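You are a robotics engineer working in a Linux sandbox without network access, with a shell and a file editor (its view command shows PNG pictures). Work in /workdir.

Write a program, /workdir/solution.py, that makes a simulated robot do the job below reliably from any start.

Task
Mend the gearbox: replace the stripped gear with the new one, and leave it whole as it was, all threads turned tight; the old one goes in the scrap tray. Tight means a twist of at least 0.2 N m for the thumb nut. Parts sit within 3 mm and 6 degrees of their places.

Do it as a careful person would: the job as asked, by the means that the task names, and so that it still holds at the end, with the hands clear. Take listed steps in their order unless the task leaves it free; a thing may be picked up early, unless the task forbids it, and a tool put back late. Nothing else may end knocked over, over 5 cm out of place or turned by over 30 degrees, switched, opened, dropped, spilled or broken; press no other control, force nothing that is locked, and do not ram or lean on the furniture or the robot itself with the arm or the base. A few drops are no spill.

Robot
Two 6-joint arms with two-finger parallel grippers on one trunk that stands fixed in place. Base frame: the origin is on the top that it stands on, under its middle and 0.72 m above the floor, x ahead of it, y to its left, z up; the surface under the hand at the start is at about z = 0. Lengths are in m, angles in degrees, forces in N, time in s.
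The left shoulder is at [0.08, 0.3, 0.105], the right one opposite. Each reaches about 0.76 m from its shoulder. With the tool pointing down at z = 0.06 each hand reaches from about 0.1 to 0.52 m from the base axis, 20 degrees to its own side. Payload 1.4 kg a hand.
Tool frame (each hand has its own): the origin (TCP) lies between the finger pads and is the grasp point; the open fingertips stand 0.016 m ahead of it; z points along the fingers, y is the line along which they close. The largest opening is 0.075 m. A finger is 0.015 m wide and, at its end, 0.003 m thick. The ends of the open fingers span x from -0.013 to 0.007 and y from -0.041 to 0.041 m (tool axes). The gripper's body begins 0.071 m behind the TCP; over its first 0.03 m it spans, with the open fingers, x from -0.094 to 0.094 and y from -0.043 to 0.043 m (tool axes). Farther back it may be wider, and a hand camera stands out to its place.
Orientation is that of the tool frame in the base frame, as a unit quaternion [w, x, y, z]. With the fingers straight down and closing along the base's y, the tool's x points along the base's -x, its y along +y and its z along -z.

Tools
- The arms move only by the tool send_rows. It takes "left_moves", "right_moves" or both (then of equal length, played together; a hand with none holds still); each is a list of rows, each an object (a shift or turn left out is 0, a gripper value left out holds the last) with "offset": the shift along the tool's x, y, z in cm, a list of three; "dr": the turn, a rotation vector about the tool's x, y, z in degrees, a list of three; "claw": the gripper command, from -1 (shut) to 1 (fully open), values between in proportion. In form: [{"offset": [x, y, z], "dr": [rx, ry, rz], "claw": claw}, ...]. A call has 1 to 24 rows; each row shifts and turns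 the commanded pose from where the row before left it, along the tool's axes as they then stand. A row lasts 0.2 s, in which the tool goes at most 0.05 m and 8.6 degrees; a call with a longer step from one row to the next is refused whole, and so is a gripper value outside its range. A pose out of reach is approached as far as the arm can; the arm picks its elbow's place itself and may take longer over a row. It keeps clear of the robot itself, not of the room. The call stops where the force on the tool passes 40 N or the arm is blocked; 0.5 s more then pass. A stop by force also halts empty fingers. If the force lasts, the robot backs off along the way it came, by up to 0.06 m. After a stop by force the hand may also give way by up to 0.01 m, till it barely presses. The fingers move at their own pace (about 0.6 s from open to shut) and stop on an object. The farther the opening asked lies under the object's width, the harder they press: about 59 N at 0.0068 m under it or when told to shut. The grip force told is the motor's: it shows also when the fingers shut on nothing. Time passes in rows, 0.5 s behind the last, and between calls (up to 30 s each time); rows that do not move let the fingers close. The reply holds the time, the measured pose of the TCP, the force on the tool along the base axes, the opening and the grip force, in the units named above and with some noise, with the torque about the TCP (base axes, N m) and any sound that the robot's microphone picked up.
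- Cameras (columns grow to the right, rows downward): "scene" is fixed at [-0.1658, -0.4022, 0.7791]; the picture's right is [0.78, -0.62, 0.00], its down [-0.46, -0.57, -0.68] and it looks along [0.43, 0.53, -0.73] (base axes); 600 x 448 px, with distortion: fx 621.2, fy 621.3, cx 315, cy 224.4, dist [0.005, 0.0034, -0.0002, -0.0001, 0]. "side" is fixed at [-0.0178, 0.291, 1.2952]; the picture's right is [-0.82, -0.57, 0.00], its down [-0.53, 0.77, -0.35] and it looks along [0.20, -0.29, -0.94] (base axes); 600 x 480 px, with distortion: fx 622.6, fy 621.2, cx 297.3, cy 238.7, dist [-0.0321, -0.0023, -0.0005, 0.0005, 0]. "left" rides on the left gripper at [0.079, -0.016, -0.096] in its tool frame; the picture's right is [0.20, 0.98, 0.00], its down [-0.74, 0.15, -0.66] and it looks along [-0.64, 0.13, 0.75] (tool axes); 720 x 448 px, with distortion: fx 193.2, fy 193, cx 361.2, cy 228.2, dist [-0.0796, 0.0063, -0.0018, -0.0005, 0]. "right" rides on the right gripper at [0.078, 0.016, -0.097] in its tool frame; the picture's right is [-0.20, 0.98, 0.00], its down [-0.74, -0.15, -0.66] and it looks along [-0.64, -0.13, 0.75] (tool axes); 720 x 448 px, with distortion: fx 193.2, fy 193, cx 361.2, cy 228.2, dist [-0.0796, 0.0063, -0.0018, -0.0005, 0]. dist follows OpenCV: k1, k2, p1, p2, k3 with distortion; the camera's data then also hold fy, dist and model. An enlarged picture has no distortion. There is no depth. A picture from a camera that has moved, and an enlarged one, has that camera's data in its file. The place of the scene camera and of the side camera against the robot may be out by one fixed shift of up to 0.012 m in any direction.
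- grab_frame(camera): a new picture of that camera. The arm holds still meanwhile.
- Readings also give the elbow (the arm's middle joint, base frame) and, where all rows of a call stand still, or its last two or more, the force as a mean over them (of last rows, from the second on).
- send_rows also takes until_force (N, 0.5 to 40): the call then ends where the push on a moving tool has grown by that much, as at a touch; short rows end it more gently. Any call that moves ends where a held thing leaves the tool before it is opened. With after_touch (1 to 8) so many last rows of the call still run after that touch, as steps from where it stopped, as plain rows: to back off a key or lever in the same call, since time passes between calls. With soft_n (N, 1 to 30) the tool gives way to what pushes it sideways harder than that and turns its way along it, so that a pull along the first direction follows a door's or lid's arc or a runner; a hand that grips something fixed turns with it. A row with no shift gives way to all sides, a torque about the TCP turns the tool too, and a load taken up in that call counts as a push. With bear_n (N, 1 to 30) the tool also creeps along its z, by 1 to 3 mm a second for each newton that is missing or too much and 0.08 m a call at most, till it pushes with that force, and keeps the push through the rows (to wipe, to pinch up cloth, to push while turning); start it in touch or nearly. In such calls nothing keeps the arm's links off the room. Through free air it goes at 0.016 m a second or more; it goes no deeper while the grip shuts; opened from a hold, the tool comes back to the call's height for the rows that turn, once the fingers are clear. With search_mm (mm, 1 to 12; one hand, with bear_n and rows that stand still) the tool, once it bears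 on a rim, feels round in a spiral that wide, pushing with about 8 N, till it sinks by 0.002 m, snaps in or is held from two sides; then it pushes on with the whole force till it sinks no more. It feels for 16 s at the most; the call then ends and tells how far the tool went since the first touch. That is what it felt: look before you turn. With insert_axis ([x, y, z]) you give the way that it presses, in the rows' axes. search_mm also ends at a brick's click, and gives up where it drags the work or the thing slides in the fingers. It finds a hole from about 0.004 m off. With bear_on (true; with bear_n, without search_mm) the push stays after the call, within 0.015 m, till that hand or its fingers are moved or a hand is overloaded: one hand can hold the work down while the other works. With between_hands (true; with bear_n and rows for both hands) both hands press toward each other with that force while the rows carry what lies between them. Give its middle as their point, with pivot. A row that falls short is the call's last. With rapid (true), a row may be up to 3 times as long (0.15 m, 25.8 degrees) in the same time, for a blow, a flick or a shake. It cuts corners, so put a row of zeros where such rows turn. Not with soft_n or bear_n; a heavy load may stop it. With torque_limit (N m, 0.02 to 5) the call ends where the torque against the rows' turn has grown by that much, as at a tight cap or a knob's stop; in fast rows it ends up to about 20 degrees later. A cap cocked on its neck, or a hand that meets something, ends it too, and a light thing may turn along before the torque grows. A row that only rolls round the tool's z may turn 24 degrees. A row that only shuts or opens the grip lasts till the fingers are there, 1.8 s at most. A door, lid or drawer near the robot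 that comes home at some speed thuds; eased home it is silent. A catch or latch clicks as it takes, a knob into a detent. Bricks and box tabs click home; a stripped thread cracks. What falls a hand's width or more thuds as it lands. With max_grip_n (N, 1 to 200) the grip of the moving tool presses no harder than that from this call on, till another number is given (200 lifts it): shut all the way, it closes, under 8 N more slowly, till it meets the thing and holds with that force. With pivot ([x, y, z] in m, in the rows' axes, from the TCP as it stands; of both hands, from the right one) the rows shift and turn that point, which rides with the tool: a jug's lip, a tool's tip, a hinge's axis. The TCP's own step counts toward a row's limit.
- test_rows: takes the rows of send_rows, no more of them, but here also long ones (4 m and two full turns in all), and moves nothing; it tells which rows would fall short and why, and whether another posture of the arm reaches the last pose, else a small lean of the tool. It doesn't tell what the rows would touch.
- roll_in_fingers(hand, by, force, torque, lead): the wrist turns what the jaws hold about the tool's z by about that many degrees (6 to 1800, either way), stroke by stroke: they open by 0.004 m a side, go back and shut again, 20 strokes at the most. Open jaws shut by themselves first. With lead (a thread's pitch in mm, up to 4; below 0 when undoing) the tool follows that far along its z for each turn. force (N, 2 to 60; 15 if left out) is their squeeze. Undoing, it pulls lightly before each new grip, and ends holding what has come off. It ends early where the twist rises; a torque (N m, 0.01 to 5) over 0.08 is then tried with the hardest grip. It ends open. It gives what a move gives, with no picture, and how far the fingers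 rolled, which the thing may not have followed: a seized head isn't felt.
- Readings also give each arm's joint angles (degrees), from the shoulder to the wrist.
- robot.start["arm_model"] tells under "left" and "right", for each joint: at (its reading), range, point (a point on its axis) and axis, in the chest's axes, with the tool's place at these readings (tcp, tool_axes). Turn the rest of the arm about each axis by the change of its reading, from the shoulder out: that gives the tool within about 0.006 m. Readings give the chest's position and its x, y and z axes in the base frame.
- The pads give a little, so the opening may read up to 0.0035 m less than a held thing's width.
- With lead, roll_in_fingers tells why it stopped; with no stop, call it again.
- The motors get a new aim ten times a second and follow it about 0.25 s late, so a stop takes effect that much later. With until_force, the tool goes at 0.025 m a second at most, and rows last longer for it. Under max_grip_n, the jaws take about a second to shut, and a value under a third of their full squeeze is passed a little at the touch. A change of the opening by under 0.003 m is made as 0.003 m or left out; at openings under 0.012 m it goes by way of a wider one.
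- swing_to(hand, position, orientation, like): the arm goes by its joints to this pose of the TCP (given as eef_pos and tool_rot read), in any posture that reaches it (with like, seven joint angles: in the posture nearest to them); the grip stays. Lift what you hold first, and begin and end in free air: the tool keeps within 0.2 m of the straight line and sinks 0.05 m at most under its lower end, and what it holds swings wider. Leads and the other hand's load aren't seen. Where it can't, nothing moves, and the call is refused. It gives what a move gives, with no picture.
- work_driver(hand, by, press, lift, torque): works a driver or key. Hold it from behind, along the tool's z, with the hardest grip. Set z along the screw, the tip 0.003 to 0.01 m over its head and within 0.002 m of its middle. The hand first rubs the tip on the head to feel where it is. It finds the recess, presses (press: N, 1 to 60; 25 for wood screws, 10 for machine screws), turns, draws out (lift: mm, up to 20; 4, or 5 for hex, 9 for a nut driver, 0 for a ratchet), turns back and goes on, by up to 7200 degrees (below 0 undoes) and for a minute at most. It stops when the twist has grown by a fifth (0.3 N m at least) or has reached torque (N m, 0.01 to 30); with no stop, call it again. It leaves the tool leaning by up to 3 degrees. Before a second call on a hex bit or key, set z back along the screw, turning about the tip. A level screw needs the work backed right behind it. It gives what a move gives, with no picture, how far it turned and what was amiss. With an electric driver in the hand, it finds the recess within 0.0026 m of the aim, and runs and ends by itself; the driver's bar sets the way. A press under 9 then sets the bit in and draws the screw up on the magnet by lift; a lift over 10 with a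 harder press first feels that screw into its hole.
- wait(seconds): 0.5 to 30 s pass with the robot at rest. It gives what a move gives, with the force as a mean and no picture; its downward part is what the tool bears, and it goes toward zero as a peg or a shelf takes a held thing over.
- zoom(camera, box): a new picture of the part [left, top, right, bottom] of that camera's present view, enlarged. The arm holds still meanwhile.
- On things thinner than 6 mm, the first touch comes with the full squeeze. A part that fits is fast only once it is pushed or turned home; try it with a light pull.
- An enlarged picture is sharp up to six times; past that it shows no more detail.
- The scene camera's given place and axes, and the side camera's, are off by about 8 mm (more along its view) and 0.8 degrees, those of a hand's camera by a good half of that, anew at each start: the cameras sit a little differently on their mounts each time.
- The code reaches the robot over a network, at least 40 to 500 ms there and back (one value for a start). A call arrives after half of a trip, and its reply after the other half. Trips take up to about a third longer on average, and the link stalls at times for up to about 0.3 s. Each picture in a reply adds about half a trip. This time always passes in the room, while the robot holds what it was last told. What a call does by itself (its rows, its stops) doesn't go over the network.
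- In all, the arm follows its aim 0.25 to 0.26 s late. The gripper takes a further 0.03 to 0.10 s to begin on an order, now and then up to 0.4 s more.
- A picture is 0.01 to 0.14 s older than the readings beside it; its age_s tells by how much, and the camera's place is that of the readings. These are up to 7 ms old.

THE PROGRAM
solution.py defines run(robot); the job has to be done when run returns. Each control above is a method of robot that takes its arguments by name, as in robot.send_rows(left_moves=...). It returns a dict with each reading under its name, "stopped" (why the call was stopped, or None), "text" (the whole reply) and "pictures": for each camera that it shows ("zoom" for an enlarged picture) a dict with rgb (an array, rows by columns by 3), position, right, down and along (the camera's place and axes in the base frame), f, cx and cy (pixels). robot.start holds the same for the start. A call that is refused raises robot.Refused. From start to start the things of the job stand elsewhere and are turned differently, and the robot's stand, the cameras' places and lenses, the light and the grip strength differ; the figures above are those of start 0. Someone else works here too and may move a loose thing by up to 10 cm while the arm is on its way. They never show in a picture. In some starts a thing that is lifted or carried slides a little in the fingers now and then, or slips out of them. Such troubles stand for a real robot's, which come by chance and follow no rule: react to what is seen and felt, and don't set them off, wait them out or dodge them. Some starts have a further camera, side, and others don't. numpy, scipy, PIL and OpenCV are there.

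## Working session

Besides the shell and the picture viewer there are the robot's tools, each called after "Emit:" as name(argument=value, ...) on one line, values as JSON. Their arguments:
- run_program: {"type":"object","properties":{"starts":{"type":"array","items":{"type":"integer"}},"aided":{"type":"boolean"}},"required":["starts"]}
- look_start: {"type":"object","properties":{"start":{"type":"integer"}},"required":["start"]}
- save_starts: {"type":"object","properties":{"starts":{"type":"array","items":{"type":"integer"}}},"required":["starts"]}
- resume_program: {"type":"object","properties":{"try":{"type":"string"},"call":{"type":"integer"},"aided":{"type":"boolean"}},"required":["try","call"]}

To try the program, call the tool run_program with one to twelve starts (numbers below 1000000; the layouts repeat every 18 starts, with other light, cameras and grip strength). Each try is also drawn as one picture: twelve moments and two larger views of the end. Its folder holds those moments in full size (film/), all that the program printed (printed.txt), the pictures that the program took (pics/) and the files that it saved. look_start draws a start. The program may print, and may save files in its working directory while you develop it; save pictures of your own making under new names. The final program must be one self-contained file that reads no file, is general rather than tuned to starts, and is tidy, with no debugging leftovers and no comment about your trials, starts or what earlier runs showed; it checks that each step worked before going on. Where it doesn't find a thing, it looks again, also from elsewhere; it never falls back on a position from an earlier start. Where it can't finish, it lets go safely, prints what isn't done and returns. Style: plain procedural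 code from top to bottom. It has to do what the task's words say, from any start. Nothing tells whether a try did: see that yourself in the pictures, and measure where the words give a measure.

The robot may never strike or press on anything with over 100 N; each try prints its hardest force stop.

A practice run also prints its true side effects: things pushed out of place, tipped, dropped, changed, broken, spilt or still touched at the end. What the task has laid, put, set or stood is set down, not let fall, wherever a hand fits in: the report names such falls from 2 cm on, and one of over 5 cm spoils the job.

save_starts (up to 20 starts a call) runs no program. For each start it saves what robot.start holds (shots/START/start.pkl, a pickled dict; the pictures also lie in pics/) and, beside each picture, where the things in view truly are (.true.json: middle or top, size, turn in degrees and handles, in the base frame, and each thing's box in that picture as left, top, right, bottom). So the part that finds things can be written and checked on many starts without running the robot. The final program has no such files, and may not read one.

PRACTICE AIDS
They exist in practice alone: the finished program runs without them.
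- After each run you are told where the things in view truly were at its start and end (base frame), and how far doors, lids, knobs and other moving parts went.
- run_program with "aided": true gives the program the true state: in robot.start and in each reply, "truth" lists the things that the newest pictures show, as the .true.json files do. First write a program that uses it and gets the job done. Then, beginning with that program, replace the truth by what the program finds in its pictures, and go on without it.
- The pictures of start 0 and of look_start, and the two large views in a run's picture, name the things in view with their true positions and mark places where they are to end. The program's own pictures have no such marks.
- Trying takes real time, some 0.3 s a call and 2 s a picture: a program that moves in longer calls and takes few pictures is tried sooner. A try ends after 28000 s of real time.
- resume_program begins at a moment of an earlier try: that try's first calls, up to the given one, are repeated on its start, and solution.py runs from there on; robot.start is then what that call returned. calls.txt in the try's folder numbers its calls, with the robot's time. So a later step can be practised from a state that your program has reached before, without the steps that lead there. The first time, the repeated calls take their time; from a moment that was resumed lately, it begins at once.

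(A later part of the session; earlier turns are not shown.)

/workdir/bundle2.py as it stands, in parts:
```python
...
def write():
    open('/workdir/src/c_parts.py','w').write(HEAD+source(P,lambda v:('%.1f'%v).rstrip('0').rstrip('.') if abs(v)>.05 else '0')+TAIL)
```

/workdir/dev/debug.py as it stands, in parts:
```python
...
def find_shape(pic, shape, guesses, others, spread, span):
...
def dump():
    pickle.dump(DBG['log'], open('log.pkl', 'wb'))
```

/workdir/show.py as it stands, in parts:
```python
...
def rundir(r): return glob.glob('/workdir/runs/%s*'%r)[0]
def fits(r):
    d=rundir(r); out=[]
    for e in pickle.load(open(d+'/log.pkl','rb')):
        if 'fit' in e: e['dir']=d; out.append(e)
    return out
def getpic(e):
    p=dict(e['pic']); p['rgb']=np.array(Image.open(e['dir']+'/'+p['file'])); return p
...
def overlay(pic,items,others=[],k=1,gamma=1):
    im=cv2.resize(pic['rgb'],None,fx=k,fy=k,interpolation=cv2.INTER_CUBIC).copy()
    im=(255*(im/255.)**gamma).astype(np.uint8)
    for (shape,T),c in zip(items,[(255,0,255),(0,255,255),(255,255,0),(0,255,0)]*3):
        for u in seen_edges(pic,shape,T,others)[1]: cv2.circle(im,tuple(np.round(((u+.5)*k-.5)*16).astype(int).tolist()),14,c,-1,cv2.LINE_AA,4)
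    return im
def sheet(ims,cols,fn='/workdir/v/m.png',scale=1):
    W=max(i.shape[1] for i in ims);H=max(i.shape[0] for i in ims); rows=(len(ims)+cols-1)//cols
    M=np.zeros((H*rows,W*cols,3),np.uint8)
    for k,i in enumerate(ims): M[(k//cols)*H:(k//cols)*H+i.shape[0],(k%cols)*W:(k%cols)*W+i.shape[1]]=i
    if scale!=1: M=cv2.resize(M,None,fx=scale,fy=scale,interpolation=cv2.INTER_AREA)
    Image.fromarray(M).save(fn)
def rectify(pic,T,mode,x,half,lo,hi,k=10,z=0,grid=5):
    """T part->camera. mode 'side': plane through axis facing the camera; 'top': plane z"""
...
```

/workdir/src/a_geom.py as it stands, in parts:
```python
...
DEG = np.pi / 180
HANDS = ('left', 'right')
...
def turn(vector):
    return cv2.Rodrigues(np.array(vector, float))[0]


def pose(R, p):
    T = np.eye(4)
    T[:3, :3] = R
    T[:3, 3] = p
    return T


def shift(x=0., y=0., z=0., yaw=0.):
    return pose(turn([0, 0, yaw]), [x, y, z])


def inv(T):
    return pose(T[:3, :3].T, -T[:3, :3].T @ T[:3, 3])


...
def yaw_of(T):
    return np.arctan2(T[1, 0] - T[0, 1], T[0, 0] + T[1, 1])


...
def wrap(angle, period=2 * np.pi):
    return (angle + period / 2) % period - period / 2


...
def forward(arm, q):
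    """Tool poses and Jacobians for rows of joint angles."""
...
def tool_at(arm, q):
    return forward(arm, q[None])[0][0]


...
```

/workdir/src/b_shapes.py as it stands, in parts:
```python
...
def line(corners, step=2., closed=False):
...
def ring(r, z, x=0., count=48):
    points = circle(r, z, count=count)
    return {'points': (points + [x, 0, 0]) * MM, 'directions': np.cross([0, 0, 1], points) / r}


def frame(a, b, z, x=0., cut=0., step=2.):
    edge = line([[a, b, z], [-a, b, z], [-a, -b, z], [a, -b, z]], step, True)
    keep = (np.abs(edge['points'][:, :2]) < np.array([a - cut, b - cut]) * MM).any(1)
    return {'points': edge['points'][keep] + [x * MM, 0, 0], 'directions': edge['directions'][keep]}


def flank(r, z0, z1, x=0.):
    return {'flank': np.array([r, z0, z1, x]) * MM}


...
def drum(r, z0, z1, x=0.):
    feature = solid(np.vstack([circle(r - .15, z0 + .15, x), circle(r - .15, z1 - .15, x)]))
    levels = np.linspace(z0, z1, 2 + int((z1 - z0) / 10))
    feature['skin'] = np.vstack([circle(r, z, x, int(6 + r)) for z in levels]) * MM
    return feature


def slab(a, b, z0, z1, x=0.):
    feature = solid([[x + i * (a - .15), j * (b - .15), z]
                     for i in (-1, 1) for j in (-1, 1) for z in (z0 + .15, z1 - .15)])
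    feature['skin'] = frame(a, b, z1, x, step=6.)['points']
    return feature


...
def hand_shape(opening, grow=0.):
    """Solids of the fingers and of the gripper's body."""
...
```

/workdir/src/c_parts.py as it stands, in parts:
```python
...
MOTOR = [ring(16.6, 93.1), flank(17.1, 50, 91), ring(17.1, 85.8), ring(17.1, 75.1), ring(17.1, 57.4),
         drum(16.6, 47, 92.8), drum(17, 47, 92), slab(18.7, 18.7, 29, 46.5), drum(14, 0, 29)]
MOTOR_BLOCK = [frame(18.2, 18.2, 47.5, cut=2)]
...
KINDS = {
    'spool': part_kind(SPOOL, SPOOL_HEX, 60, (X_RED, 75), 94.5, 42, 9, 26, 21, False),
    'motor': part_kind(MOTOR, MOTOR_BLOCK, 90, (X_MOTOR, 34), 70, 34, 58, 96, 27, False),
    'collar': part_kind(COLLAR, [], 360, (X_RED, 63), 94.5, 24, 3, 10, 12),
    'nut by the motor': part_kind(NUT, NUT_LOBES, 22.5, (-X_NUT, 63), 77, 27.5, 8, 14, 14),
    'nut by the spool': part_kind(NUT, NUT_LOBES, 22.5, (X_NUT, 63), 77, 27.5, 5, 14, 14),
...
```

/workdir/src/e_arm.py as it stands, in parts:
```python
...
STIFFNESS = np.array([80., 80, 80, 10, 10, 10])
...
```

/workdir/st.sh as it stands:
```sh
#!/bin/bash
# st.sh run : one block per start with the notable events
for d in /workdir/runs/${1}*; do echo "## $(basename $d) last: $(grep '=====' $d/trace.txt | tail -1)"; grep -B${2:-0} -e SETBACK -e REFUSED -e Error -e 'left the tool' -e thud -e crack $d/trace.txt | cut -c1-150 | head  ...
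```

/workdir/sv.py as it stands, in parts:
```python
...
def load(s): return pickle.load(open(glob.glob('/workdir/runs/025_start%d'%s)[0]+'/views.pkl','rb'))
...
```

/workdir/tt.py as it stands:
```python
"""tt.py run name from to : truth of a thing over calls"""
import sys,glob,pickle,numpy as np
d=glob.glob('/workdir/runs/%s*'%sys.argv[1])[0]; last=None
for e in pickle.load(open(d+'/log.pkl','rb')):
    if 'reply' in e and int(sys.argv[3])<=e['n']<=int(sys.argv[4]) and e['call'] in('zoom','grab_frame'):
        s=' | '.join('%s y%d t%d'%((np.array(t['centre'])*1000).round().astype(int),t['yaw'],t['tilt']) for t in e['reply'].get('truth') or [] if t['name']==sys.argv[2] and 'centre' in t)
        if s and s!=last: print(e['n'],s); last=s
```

```bash
cd /workdir; cat show.py; python3 show.py 032_start85 928 932
```

```text
"""show.py run n... : overlays of logged fits (with the current models)"""
import sys,glob,pickle
exec(''.join(open(f).read() for f in sorted(glob.glob('/workdir/src/*.py'))))
from PIL import Image
np.set_printoptions(precision=2,suppress=True,linewidth=200)
UNIT=np.array([1000]*3+[1/DEG]*3)
def rundir(r): return glob.glob('/workdir/runs/%s*'%r)[0]
def fits(r):
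    d=rundir(r); out=[]
    for e in pickle.load(open(d+'/log.pkl','rb')):
        if 'fit' in e: e['dir']=d; out.append(e)
    return out
def getpic(e):
    p=dict(e['pic']); p['rgb']=np.array(Image.open(e['dir']+'/'+p['file'])); return p
def shape_of(e):
    if 'shape' in e: return e['shape']
    if ':' in e['fit']:
        k=KINDS[e['fit'].split(':')[1]]; return k['body']+k['detail']
    s=list(BASE)
    for n in e['inbox']: s+=seated(KINDS[n]['body'],KINDS[n]['seat'])
    return s
def overlay(pic,items,others=[],k=1,gamma=1):
    im=cv2.resize(pic['rgb'],None,fx=k,fy=k,interpolation=cv2.INTER_CUBIC).copy()
    im=(255*(im/255.)**gamma).astype(np.uint8)
    for (shape,T),c in zip(items,[(255,0,255),(0,255,255),(255,255,0),(0,255,0)]*3):
        for u in seen_edges(pic,shape,T,others)[1]: cv2.circle(im,tuple(np.round(((u+.5)*k-.5)*16).astype(int).tolist()),14,c,-1,cv2.LINE_AA,4)
    return im
def sheet(ims,cols,fn='/workdir/v/m.png',scale=1):
    W=max(i.shape[1] for i in ims);H=max(i.shape[0] for i in ims); rows=(len(ims)+cols-1)//cols
    M=np.zeros((H*rows,W*cols,3),np.uint8)
    for k,i in enumerate(ims): M[(k//cols)*H:(k//cols)*H+i.shape[0],(k%cols)*W:(k%cols)*W+i.shape[1]]=i
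    if scale!=1: M=cv2.resize(M,None,fx=scale,fy=scale,interpolation=cv2.INTER_AREA)
    Image.fromarray(M).save(fn)
def rectify(pic,T,mode,x,half,lo,hi,k=10,z=0,grid=5):
    """T part->camera. mode 'side': plane through axis facing the camera; 'top': plane z"""
    eye=inv(T)[:3,3]; a=np.arctan2(eye[1],eye[0]-x*MM); s=np.array([-np.sin(a),np.cos(a),0])
    U,V=np.meshgrid((np.arange(2*half*k)+.5)/k-half,hi-(np.arange((hi-lo)*k)+.5)/k)
    P=(np.array([x,0,0])+U[...,None]*s+V[...,None]*np.array([0,0,1.])) if mode=='side' else np.dstack([U+x,V,0*U+z])
    uv=project(pic,apply(T,P*MM)).astype(np.float32)
    im=cv2.remap(pic['rgb'],uv[...,0],uv[...,1],cv2.INTER_CUBIC)
    im=(255*(im/255.)**.65).astype(np.uint8); g=im.copy()
    for v in range(int(np.ceil(lo/grid))*grid,hi,grid):
        cv2.line(g,(0,(hi-v)*k),(2*half*k,(hi-v)*k),(0,255,255),1); cv2.putText(im,str(v),(0,(hi-v)*k-1),0,.4,(255,0,255),1);cv2.putText(g,str(v),(0,(hi-v)*k-1),0,.4,(255,0,255),1)
    for u in range(-(half//grid)*grid,half,grid):
        cv2.line(g,((u+half)*k,0),((u+half)*k,(hi-lo)*k),(0,255,255) if u else (255,0,0),1)
    return cv2.addWeighted(im,.75,g,.25,0)
if __name__=='__main__':
    F=fits(sys.argv[1]); ims=[]
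    for n in sys.argv[2:]:
        es=[e for e in F if e['pic']['n']==int(n)]
        if es:
            last={e['fit']:e for e in es}
            ims.append(overlay(getpic(es[0]),[(shape_of(e),e['T']) for e in last.values()],gamma=.8))
        else: ims.append(np.array(Image.open(rundir(sys.argv[1])+'/p%04d.png'%int(n))))
        cv2.putText(ims[-1],n,(3,14),0,.5,(255,255,255),1)
    sheet(ims,2 if len(ims)>1 else 1)
```

View /workdir/v/m.png

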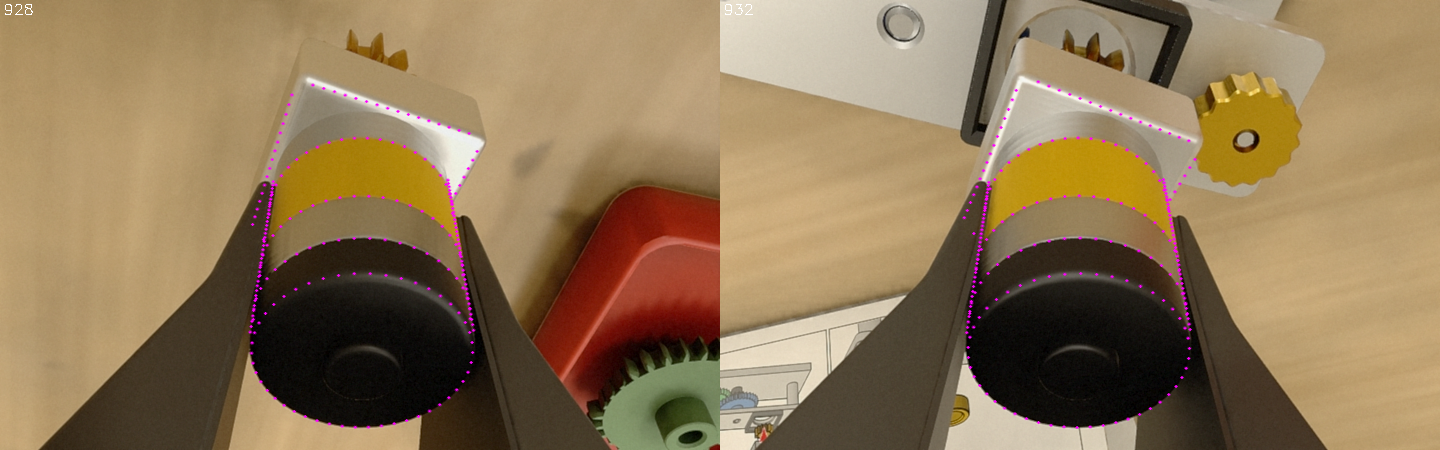

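```bash
cd /workdir; python3 tt.py 032_start80 'winch motor' 70 140; grep -A30 'SETBACK the motor has left' runs/032_start80/trace.txt | cut -c1-140 | head -50; python3 tt.py 032_start78 'winch motor' 860 1200 | tail -8
```

```text
73 [409  88  82] y-134 t0
82 [407  88 129] y-134 t1
87 [355 166  19] y-36 t93
[84 143s] SETBACK the motor has left the fingers
[85 144s] travel 90.5 [326.42 256.07 190.  ]
[87 147s]   search motor p87 0.71 [328. 156.] 0
[88 147s]   fit look_at_part:motor p88 share 0.32 good 74 [-18.01  -1.99  -3.68  -1.18   0.88  30.02]
[89 149s] travel 90.5 [326.42 256.07 190.  ]
[91 151s]   search motor p91 0.63 [ 84. 352.] 0
[92 151s]   fit look_at_part:motor p92 share 0.07 good 13 [20.9   3.54 -1.19  0.32  0.2  38.81]
[93 153s] travel 90.5 [326.42 256.07 190.  ]
[95 157s]   search motor p95 0.72 [  80. -248.] 0
[96 157s]   fit look_at_part:motor p96 share 0.28 good 69 [-21.48   7.07   3.45  -0.13   0.04  43.45]
[97 157s]   fit look_at_part:motor p97 share 0.29 good 70 [13.59 -9.94  3.96 -0.1  -0.07 43.52]
[98 157s]   fit look_at_part:motor p98 share 0.26 good 64 [-30.67  27.3   -1.2    0.62  -0.35  43.84]
[99 160s] travel 74.32638837448931 [200. 400. 180.]
[101 164s] travel 39.52895149500986 [206.52 -73.32 190.  ]
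[103 167s]   search motor p103 0.74 [ 68. 208.] 0
[104 167s]   fit look_at_part:motor p104 share 0.33 good 78 [-24.18  -0.63  -0.23  -1.01   0.02 -26.95]
[105 167s]   fit look_at_part:motor p105 share 0.26 good 63 [ 37.57 -11.22  -5.11  -0.23  -0.2  -30.61]
[106 167s]   fit look_at_part:motor p106 share 0.17 good 43 [-16.51  11.97   5.07   1.07  -0.54 -22.49]
[107 170s] travel 66.116833976686 [206.52 -73.32 190.  ]
[109 173s]   search motor p109 0.70 [ 76. 196.] 0
[110 173s]   fit look_at_part:motor p110 share 0.14 good 25 [ 2.76 -1.7  -1.46 -0.05 -0.08 21.78]
[111 173s]   fit look_at_part:motor p111 share 0.40 good 64 [-0.06 -0.83 -1.74 -0.29  0.45 44.9 ]
[112 173s]   fit look_at_part:motor p112 share 0.34 good 80 [-2.75 13.01  8.36 -0.12  0.39  4.95]
[113 176s] travel 66.07367771152344 [206.52 -73.32 190.  ]
[115 180s]   search motor p115 0.67 [356. 172.] 0
[116 180s]   fit look_at_part:motor p116 share 0.18 good 43 [  1.06   3.35   2.43  -0.14   0.43 -28.6 ]
[117 181s] travel 48.42955279934076 [ 200. -400.  180.]
[119 186s] travel 79.9517329492785 [240. 380. 200.]
[121 187s]   search motor p121 0.71 [320. 172.] 0
[122 187s]   fit look_at_part:motor p122 share 0.26 good 62 [-13.96  -1.27  -0.95  -1.36   0.4   16.64]
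[123 187s]   fit look_at_part:motor p123 share 0.23 good 56 [12.44 12.11  3.55  1.07 -0.02 20.46]
954 [154  18 127] y-80 t0
956 [153  16 124] y-80 t0
977 [149  32 135] y-80 t2
980 [150  17 125] y-80 t1
982 [152  18 123] y-80 t0
984 [152  17 123] y-80 t0
1006 [129 190  71] y4 t29
1012 [137 240  19] y32 t93
```

```bash
cd /workdir; python3 - <<'E'
exec(open('show.py').read().split("if __name__")[0])
d=rundir('032_start80')
ims=[]
for n in (87,88,116,122):
    im=np.array(Image.open(d+'/p%04d.png'%n)); cv2.putText(im,str(n),(3,14),0,.5,(255,255,255),1); ims.append(im)
sheet(ims,2)
E
```

```text
(no output)
```

View /workdir/v/m.png

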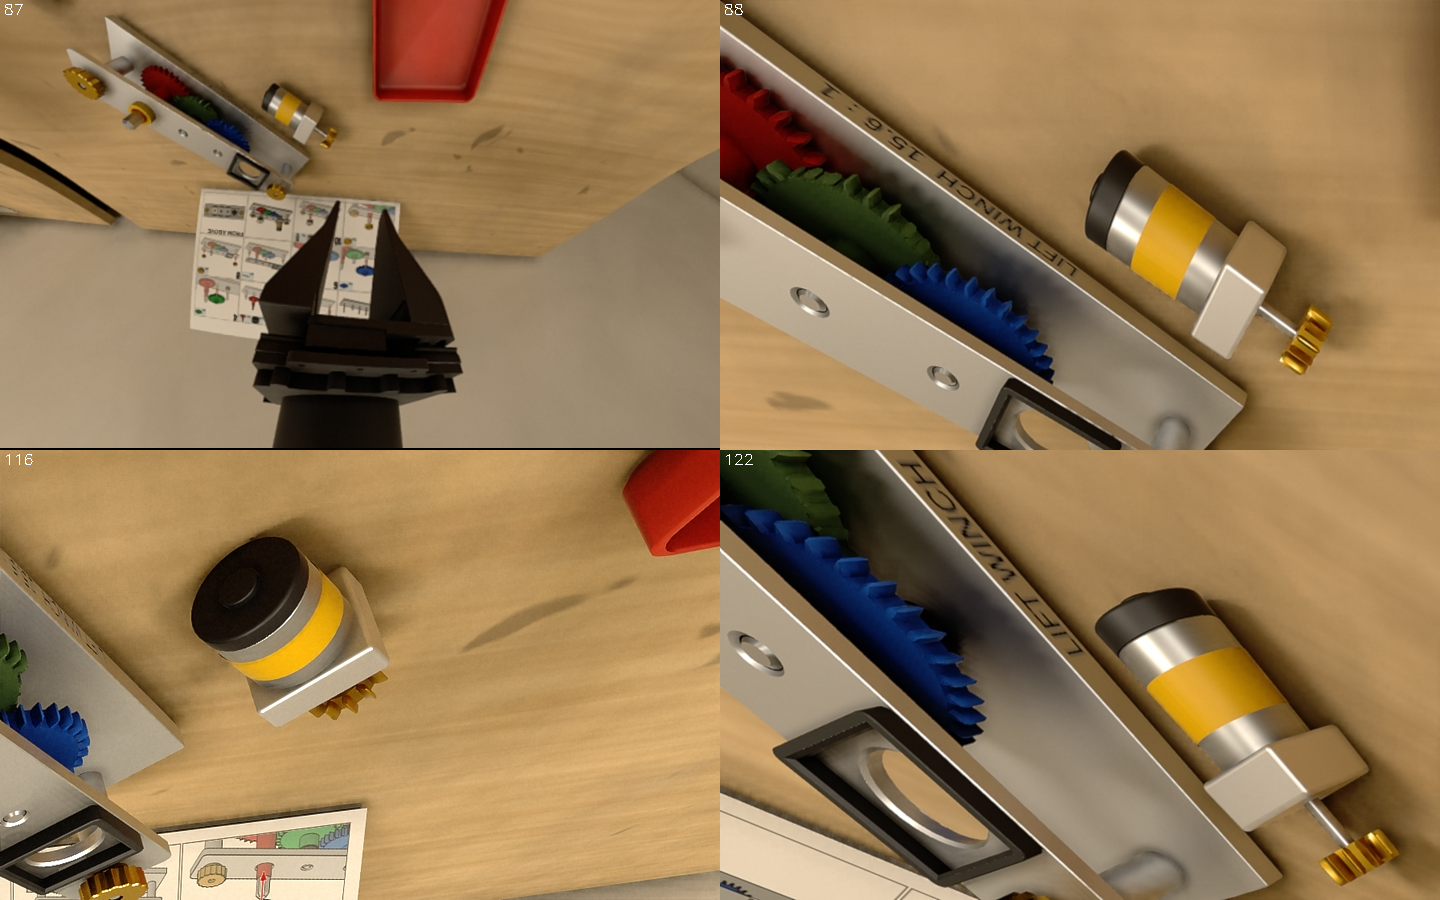

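```bash
cd /workdir; cat > /tmp/m1.py <<'E'
exec(open('/workdir/show.py').read().split("if __name__")[0])
F=fits('032_start80')
BLK=[line([[i*18.6,j*18.6,30],[i*18.6,j*18.6,46]],1.5) for i in(-1,1) for j in (-1,1)]+[frame(18.6,18.6,46.6,cut=2,step=1.5),frame(18.6,18.6,29.4,cut=2,step=1.5)]
M=[ring(16.6, 93.1), flank(17.1, 50, 91), ring(17.1, 85.8), ring(17.1, 75.1), ring(17.1, 57.4),drum(16.6, 47, 92.8), drum(17, 47, 92), slab(18.3, 18.3, 29.6, 46.5),flank(2,10,27)]+BLK
ims=[]
for n in (88,122,116):
    e=[e for e in F if e['pic']['n']==n][0]; pic=getpic(e)
    a=e['arms']['left' if n!=116 else 'right']
    import pickle
    w=pickle.load(open(sorted(glob.glob(e['dir']+'/ck*.pkl'))[0],'rb'))
    hand='left' if n!=116 else 'right'
    cam=tool_at(w['arms'][hand],a['q']+a['offset'])@a['mount']
    best=None
    for az in np.arange(0,360,15):
        T=pose(turn([0,0,az*DEG])@turn([0,93*DEG,0]),[.355,.166,.019])@shift(z=-.048)
        f=find_shape(pic,M,[inv(cam)@T],[],[.01]*3+[.2]*3,.02)
        if best is None or f['good']>best['good']: best=f
    print(n,best['share'],best['good'],(cam@best['T']).round(3))
    ims.append(overlay(pic,[(M,best['T'])]))
    if n!=116: pickle.dump((pic,best['T']),open('/tmp/mot%d.pkl'%n,'wb'))
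sheet(ims,2)
R=[rectify(*pickle.load(open('/tmp/mot%d.pkl'%n,'rb')),'side',0,30,-5,100,k=8) for n in (88,122)]
sheet(R,2,'/workdir/v/n.png')
E
python3 /tmp/m1.py
```

```text
88 0.6570965179600984 250.3537733427975 [[ 0.02  0.83 -0.55  0.38]
 [ 0.07 -0.55 -0.83  0.21]
 [-1.   -0.02 -0.07  0.02]
 [ 0.    0.    0.    1.  ]]
122 0.3865048411301602 146.09882994720056 [[ 0.01  0.84 -0.54  0.37]
 [ 0.05 -0.54 -0.84  0.22]
 [-1.   -0.01 -0.05  0.02]
 [ 0.    0.    0.    1.  ]]
116 0.5249530589432947 177.4341339228336 [[ 0.02  0.83 -0.56  0.37]
 [ 0.06 -0.56 -0.82  0.21]
 [-1.   -0.01 -0.06  0.03]
 [ 0.    0.    0.    1.  ]]
```

View /workdir/v/m.png

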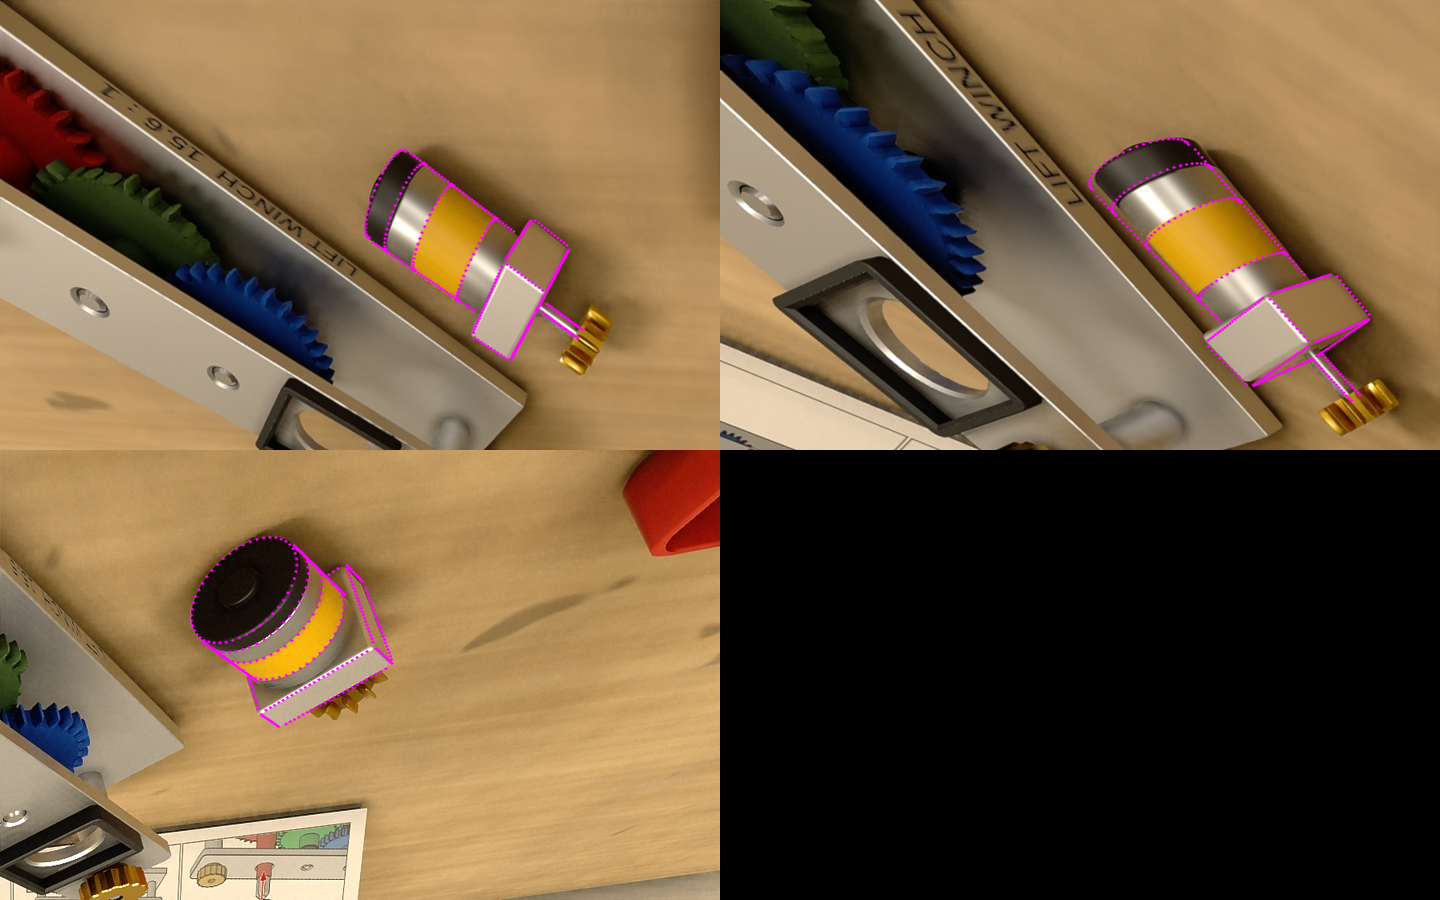

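View /workdir/v/n.png

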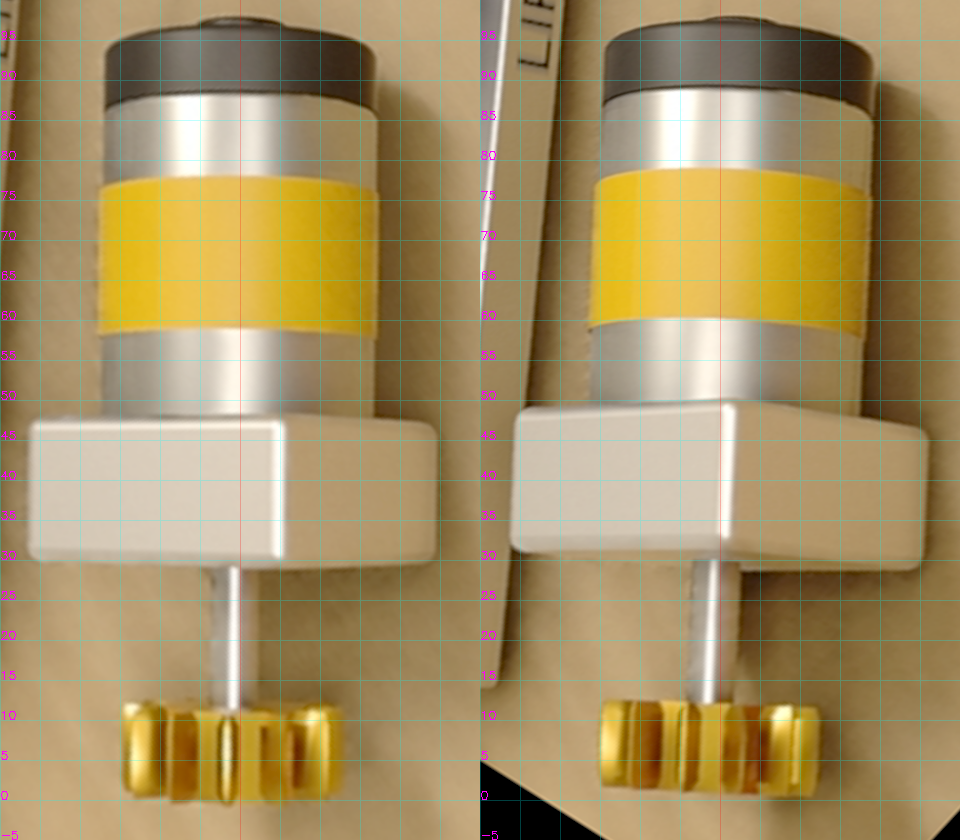

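```bash
cd /workdir; cat > /tmp/m2.py <<'E'
exec(open('/workdir/show.py').read().split("if __name__")[0])
import pickle
BODY=[ring(16.6, 93.1), flank(17.1, 50, 91), ring(17.1, 85.8), ring(17.1, 75.1), ring(17.1, 57.4),drum(16.6, 47, 92.8), drum(17, 47, 92), slab(18.4, 18.4, 29.5, 46.5),drum(3,11,29),drum(11,0,11)]
def blk(a,top,bot,step=1.):
    return [line([[i*a,j*a,31],[i*a,j*a,45]],step) for i in(-1,1) for j in (-1,1)]+([frame(top[0],top[0],top[1],cut=2,step=step)] if top else [])+[frame(bot[0],bot[0],bot[1],cut=2,step=step)]
models={'old':MOTOR+MOTOR_BLOCK,'A':BODY+blk(18.6,(18.6,46.6),(18.8,29.6)),'B':BODY+blk(18.6,None,(18.8,29.6)),'C':BODY+blk(18.6,(18.2,47.2),(18.8,29.6))}
res={k:[] for k in models}; ims=[]
for s in (72,77,78,81,83,84,85):
    d=rundir('032_start%d'%s); L=pickle.load(open(d+'/log.pkl','rb'))
    w=pickle.load(open(sorted(glob.glob(d+'/ck*.pkl'))[0],'rb'))
    tr={e['n']:{t['name']:t for t in e['reply'].get('truth') or []} for e in L if 'reply' in e}
    seen=set(); cnt=0
    for e in L:
        if e.get('fit')=='look_in_hand:motor' and e['pic']['n'] not in seen:
            n=e['pic']['n']; seen.add(n); e['dir']=d
            cnt+=1
            if cnt>5: break
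            hand=[h for h,a in e['arms'].items() if a['holds']][0]; a=e['arms'][hand]
            cam=tool_at(w['arms'][hand],a['q']+a['offset'])@a['mount']; pic=getpic(e)
            t=tr[n].get('winch motor'); b=tr[n].get('gearbox base')
            if not t: continue
            corr=wrap(yaw_of(e['box'])/DEG-b['yaw'],360) if b else 0
            out=[]
            for k,M in models.items():
                f=find_shape(pic,M,[e['guess']@shift(yaw=x*DEG) for x in (0,-5,5)],[(hand_shape(a['opening'],1.2),inv(a['mount']))],[.002]*3+[2*DEG]*2+[.3],.003)
                err=wrap(yaw_of(cam@f['T'])/DEG-t['yaw']-corr,90); res[k].append(err); out.append('%s %5.1f %.2f'%(k,err,f['share']))
                if k=='A' and len(ims)<6 and cnt in(3,): ims.append(overlay(pic,[(M,f['T'])],gamma=.8))
            print(s,n,'corr %.1f'%corr,' | '.join(out))
for k in res: print(k,np.median(np.abs(res[k])),np.percentile(np.abs(res[k]),85))
sheet(ims,2)
E
python3 /tmp/m2.py
```

```text
72 88 corr -0.8 old  -3.5 0.62 | A   0.1 0.64 | B  -0.1 0.65 | C  -0.2 0.50
72 91 corr -0.8 old   1.1 0.73 | A   0.6 0.52 | B   0.7 0.57 | C   0.9 0.58
72 943 corr 1.5 old  -1.2 0.76 | A  -1.6 0.52 | B  -1.5 0.55 | C  -1.2 0.57
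72 946 corr 1.5 old   1.7 0.62 | A  -2.4 0.65 | B  -2.4 0.68 | C  -2.4 0.52
72 976 corr 0.3 old   3.8 0.61 | A  -0.9 0.64 | B  -0.9 0.66 | C  -1.0 0.51
77 78 corr -1.9 old   0.1 0.72 | A  -0.4 0.56 | B  -0.3 0.68 | C  -0.2 0.61
77 82 corr -1.9 old  -3.2 0.60 | A   0.6 0.52 | B   0.6 0.67 | C   0.5 0.61
77 1058 corr -3.3 old   4.2 0.62 | A   1.6 0.52 | B   1.7 0.68 | C   1.5 0.63
77 1062 corr -3.3 old   1.3 0.72 | A   0.6 0.58 | B   0.7 0.72 | C   0.8 0.62
78 84 corr -0.7 old  -1.6 0.61 | A   0.7 0.59 | B   0.4 0.66 | C   0.3 0.57
78 87 corr -0.7 old   0.7 0.76 | A  -0.2 0.51 | B   0.1 0.61 | C   0.2 0.60
78 889 corr -1.2 old   0.7 0.77 | A   1.4 0.57 | B   1.2 0.68 | C   1.1 0.63
78 892 corr -1.2 old   2.8 0.58 | A   0.3 0.54 | B  -0.3 0.65 | C  -0.2 0.54
78 929 corr -3.4 old   0.9 0.63 | A   5.2 0.56 | B   2.8 0.69 | C   2.3 0.53
81 84 corr 0.1 old  -0.1 0.68 | A   2.1 0.56 | B   0.5 0.69 | C  -0.8 0.59
81 88 corr 0.1 old   3.0 0.70 | A   0.3 0.55 | B   0.4 0.65 | C   0.6 0.57
81 959 corr 0.9 old   2.2 0.70 | A  -1.6 0.62 | B  -1.8 0.67 | C  -0.0 0.57
81 963 corr 0.9 old  -0.1 0.69 | A  -0.7 0.58 | B  -0.7 0.67 | C  -0.8 0.61
83 78 corr 0.2 old   3.3 0.68 | A   0.4 0.62 | B   0.6 0.60 | C   1.3 0.53
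83 81 corr 0.2 old   3.5 0.65 | A   0.5 0.51 | B   0.3 0.52 | C  -0.6 0.49
83 887 corr -0.5 old  -0.8 0.70 | A  -0.8 0.51 | B  -0.7 0.56 | C   0.1 0.47
83 890 corr -0.5 old   3.4 0.63 | A  -1.7 0.53 | B  -0.9 0.68 | C  -0.9 0.60
83 907 corr -1.0 old  32.3 0.63 | A  38.4 0.42 | B -43.2 0.53 | C  37.9 0.42
84 84 corr -2.5 old   2.4 0.53 | A   2.0 0.52 | B   3.6 0.52 | C   3.6 0.49
84 87 corr -16.5 old  11.3 0.73 | A  14.4 0.71 | B  14.2 0.70 | C  13.9 0.59
84 864 corr -0.1 old   2.6 0.72 | A   0.3 0.65 | B  -0.0 0.66 | C   0.6 0.61
84 867 corr -0.1 old   3.8 0.71 | A   0.3 0.66 | B   0.0 0.73 | C   0.0 0.56
84 900 corr 1.8 old  -5.2 0.74 | A  -2.0 0.73 | B  -2.1 0.73 | C  -4.1 0.58
85 79 corr 1.2 old  -1.7 0.73 | A   0.4 0.60 | B   0.7 0.70 | C   0.7 0.60
85 83 corr 1.2 old   3.0 0.73 | A   0.6 0.65 | B   0.5 0.63 | C   2.2 0.54
85 928 corr 1.3 old   3.2 0.73 | A   0.9 0.64 | B   0.9 0.64 | C   1.7 0.54
85 932 corr 1.3 old  -2.2 0.73 | A   0.0 0.60 | B  -0.3 0.74 | C  -1.1 0.65
85 969 corr 0.9 old  -1.4 0.73 | A   0.6 0.60 | B   0.8 0.71 | C   0.6 0.62
old 2.4294608474227317 3.7787100344906066
A 0.6655695427860735 2.053775008182009
B 0.7041309298724627 2.19209327150204
C 0.805470233979932 2.308095497347122
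```

View /workdir/v/m.png

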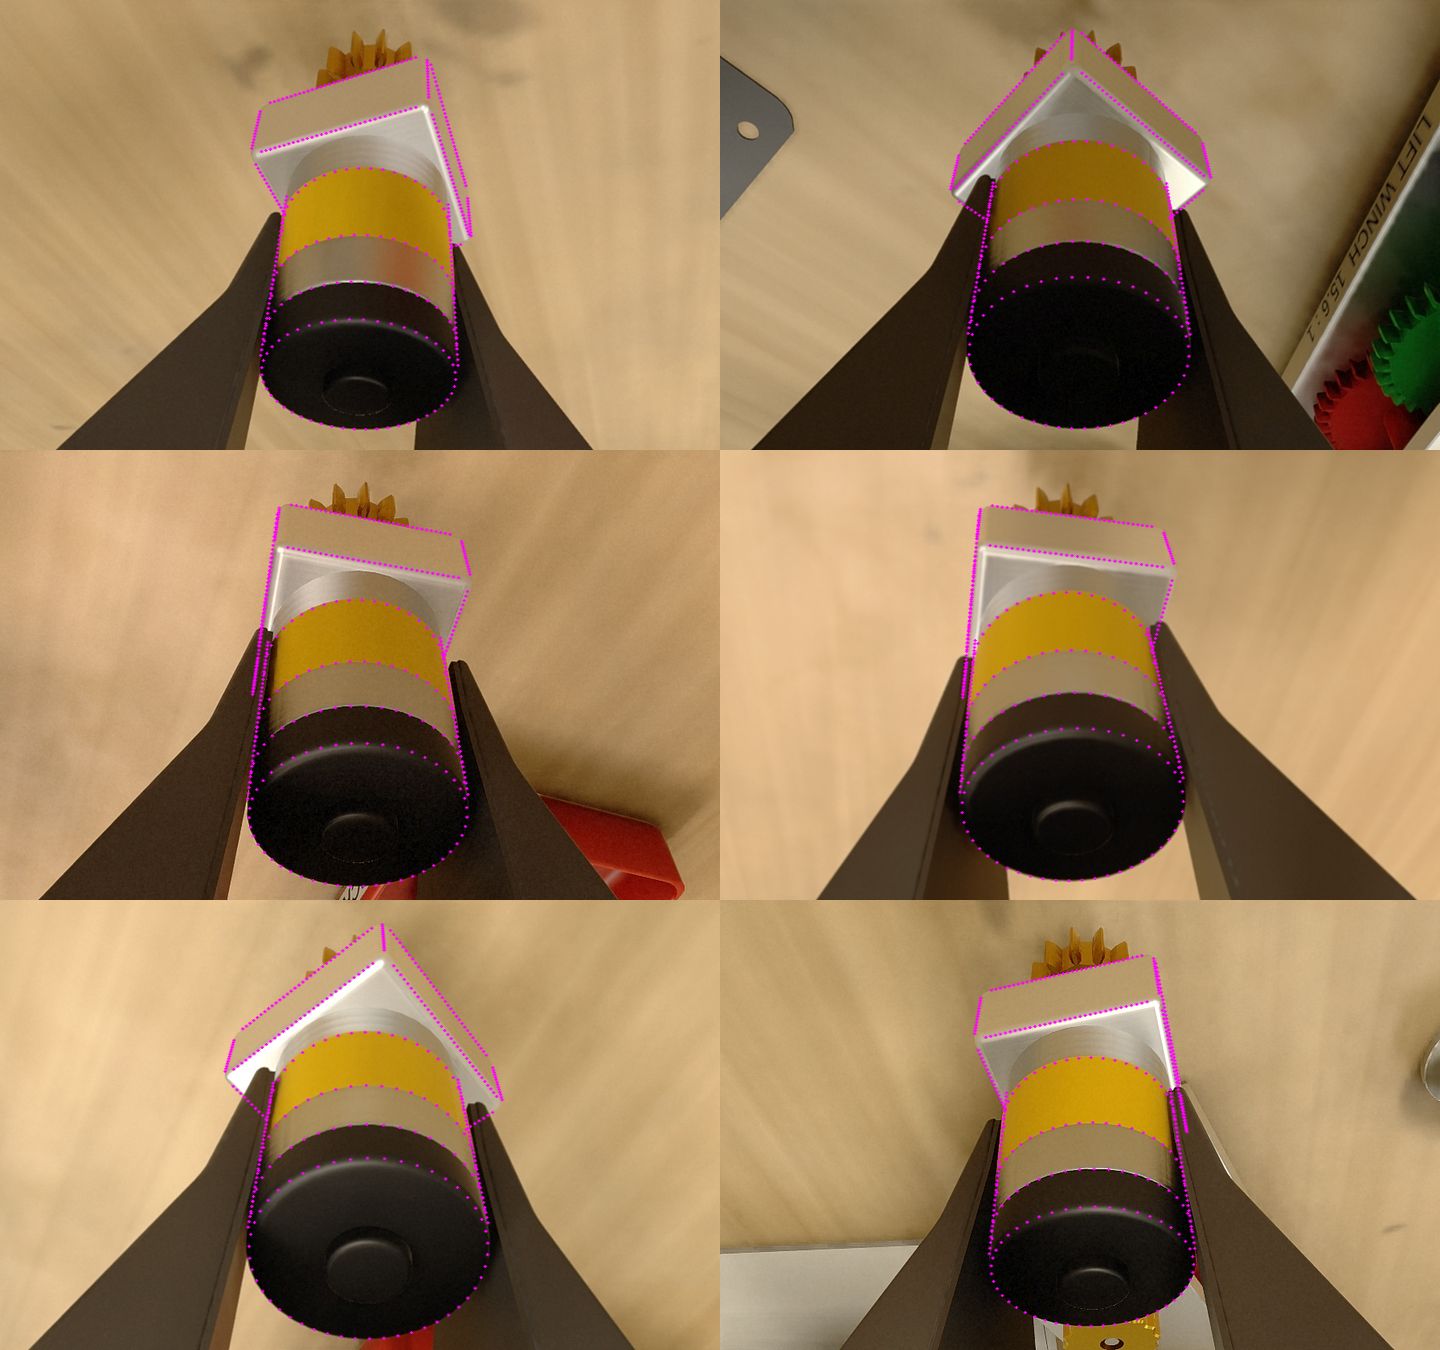

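```bash
cd /workdir; python3 - <<'E'
s=open('/tmp/m2.py').read()
a=s.index("models={"); b=s.index("\n",a)
s=s[:a]+"models={'B':BODY+blk(18.6,None,(18.8,29.6)),'A':BODY+blk(18.6,(18.9,46.1),(18.8,29.6)),'D':BODY+blk(18.6,(19,45.6),(18.8,29.6)),'E':BODY+blk(18.5,(18.8,46.3),(18.9,30)),'F':BODY+blk(18.6,(18.8,46.3),(18.6,29.5))}"+s[b:]
s=s.replace("res[k].append(err)","res[k].append((err,f['share']))").replace("for k in res: print(k,np.median(np.abs(res[k])),np.percentile(np.abs(res[k]),85))","for k in res:\n    r=np.array(res[k]); print(k,np.median(np.abs(r[:,0])),np.percentile(np.abs(r[:,0]),80),r[:,1].mean())").replace("print(s,n,","0 and print(s,n,")
open('/tmp/m3.py','w').write(s)
E
python3 /tmp/m3.py
```

```text
B 0.7041309298724627 1.716586015928543 0.6511104255578197
A 0.6981404511449654 1.4891068066046829 0.5621723047944988
D 0.6933327191854488 1.4849132287421192 0.5690791997295305
E 0.7876133128285261 1.5380037684992292 0.5544520492182213
F 0.6829225987902419 1.1295807163268705 0.5673528668799239
```

```bash
cd /workdir; cat > /tmp/w.py <<'E'
exec(open('/workdir/show.py').read().split("if __name__")[0])
import pickle
names=list(KINDS)
for s in (72,77,81,83,84,85):
    d=rundir('032_start%d'%s); F=fits('032_start%d'%s)
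    w=pickle.load(open(sorted(glob.glob(d+'/ck*.pkl'))[0],'rb'))
    A=[];b=[];seen=set();prev={}
    for e in F:
        if not e['arms'] or e['n'] in seen: continue
        seen.add(e['n'])
        for i,h in enumerate(HANDS):
            a=e['arms'][h]
            if h in prev and np.abs(prev[h]-a['sent']).max()<1e-6: continue
            prev[h]=a['sent']
            J=forward(w['arms'][h],a['q'][None])[1][0,2]/STIFFNESS
            for j in range(6):
                r=np.zeros(12+len(names)); r[6*i+j]=1
                if a['holds']: r[12+names.index(a['holds'])]=-J[j]
                A.append(r); b.append(a['q'][j]-a['sent'][j])
    A=np.array(A);b=np.array(b);W=np.ones(len(b))
    for _ in range(5):
        x=np.linalg.lstsq(A*W[:,None],b*W,rcond=None)[0]; W=1/np.sqrt(1+((A@x-b)/(.3*DEG))**2)
    print(s,x[:12]/DEG,x[12:])
print(names)
E
python3 /tmp/w.py
```

```text
72 [-0.02 -0.03  0.17 -0.01 -0.05  0.03 -0.04  0.01  0.22 -0.15  0.01 -0.06] [ 0.3   2.98  0.3   0.63  0.62  1.71 -0.05  0.41  0.62  0.39]
77 [ 0.06  0.06  0.06 -0.01  0.02  0.02 -0.02  0.02  0.08  0.01 -0.08  0.02] [ 0.3   2.47 -0.49  0.42  0.39  1.95  0.05  0.36  0.53  0.42]
81 [-0.02 -0.03  0.16 -0.05  0.01  0.04  0.03  0.04  0.06 -0.01 -0.08  0.01] [ 0.43  2.28 -0.08  0.75  0.5   2.01  0.11  0.08 -0.39  0.65]
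83 [ 0.05  0.03  0.07  0.03  0.02 -0.05  0.02  0.05  0.1  -0.02 -0.05 -0.01] [ 0.36  2.48 -0.45  0.74  0.39  2.09  0.01  0.38  0.53  0.2 ]
84 [-0.01  0.05  0.09  0.26  0.    0.07  0.07  0.05  0.07  0.02 -0.06  0.04] [ 0.18  2.64  0.23  0.45 -0.13  1.5   0.15  0.48  0.22  0.07]
85 [ 0.02 -0.01  0.12 -0.13 -0.03  0.04  0.03  0.08  0.1  -0.11 -0.08 -0.07] [ 0.19  2.69 -0.42  0.63  0.31  2.    0.42  0.28 -0.56 -0.05]
['spool', 'motor', 'collar', 'nut by the motor', 'nut by the spool', 'cover', 'spacer', 'blue gear', 'stripped gear', 'new gear']
```

```bash
cd /workdir; ./st.sh 032 0 14; cat ed.py
```

```text
## 032_start72 last: [929 1461s] ===== motor box
[987 1581s] SETBACK the gearbox is not where it was
--
[991 1595s] send_rows  heard: thud
## 032_start73 last: [500 809s] ===== nut by the motor box
[514 825s] send_rows stopped in row 5 (left hand): the held thing left the tool; the commanded pose is now the measured one stopped in row 5 (left han
[514 825s] SETBACK the nut by the motor has left the fingers
--
[552 877s] SETBACK the fingers have not closed on the nut by the motor
--
[600 937s] SETBACK the gearbox is not where it was
--
[710 1098s] SETBACK the nut by the motor is not tight
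--
[816 1242s] SETBACK the nut by the motor is not tight
--
[926 1393s] SETBACK the nut by the motor is not tight
--
[1035 1538s] SETBACK the nut by the motor is not tight
## 032_start74 last: 
## 032_start77 last: [1087 1726s] ===== spool box
## 032_start78 last: [877 1733s] ===== motor box
[371 784s] send_rows stopped in row 12 (left hand): the held thing left the tool; the commanded pose is now the measured one stopped in row 12 (left h
[371 784s] SETBACK the blue gear has left the fingers
--
[511 1036s] SETBACK the right hand does not get to the cover
--
[562 1124s] SETBACK the left hand does not get to the nut by the motor
--
[1001 2038s] SETBACK the motor does not go on
--
[1012 2057s] SETBACK the motor is not where it was
## 032_start79 last: [334 557s] ===== spacer table
[98 156s] SETBACK the gearbox is not where it was
--
[349 578s] SETBACK something is under the spacer
--
[356 585s] SETBACK something is under the spacer
--
[363 592s] SETBACK something is under the spacer
--
[374 602s] SETBACK the spacer is not where it was
## 032_start80 last: [67 112s] ===== motor table
[84 143s] send_rows stopped in row 14 (left hand): the held thing left the tool; the commanded pose is now the measured one heard: thud|stopped in row
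[84 143s] SETBACK the motor has left the fingers
## 032_start81 last: [988 1708s] ===== spool box
[749 1311s] SETBACK the right hand does not get to the nut by the spool
--
[765 1330s] send_rows stopped in row 4 (right hand): the held thing left the tool; the commanded pose is now the measured one stopped in row 4 (right 
[765 1330s] SETBACK the nut by the spool has left the fingers
## 032_start82 last: [118 190s] ===== nut by the motor table
[204 359s] send_rows stopped in row 16 (left hand): the held thing left the tool; the commanded pose is now the measured one stopped in row 16 (left h
[204 359s] SETBACK the nut by the motor has left the fingers
## 032_start83 last: [1021 1564s] ===== spool box
[688 1062s] SETBACK the right hand does not get to the nut by the spool
--
[957 1467s] SETBACK the motor does not go on
## 032_start84 last: [929 1650s] ===== spool box
[71 140s] SETBACK the right hand does not get to the motor
--
[97 185s] SETBACK the gearbox is not where it was
## 032_start85 last: [991 1483s] ===== spool box
[724 1104s] SETBACK the right hand does not get to the nut by the spool
def sub(f,a,b,n=1):
    f='/workdir/src/'+f if '/' not in f else f
    s=open(f).read(); assert s.count(a)>=1,(f,a)
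    assert n==0 or s.count(a)==1,('many',f,a)
    open(f,'w').write(s.replace(a,b))
```

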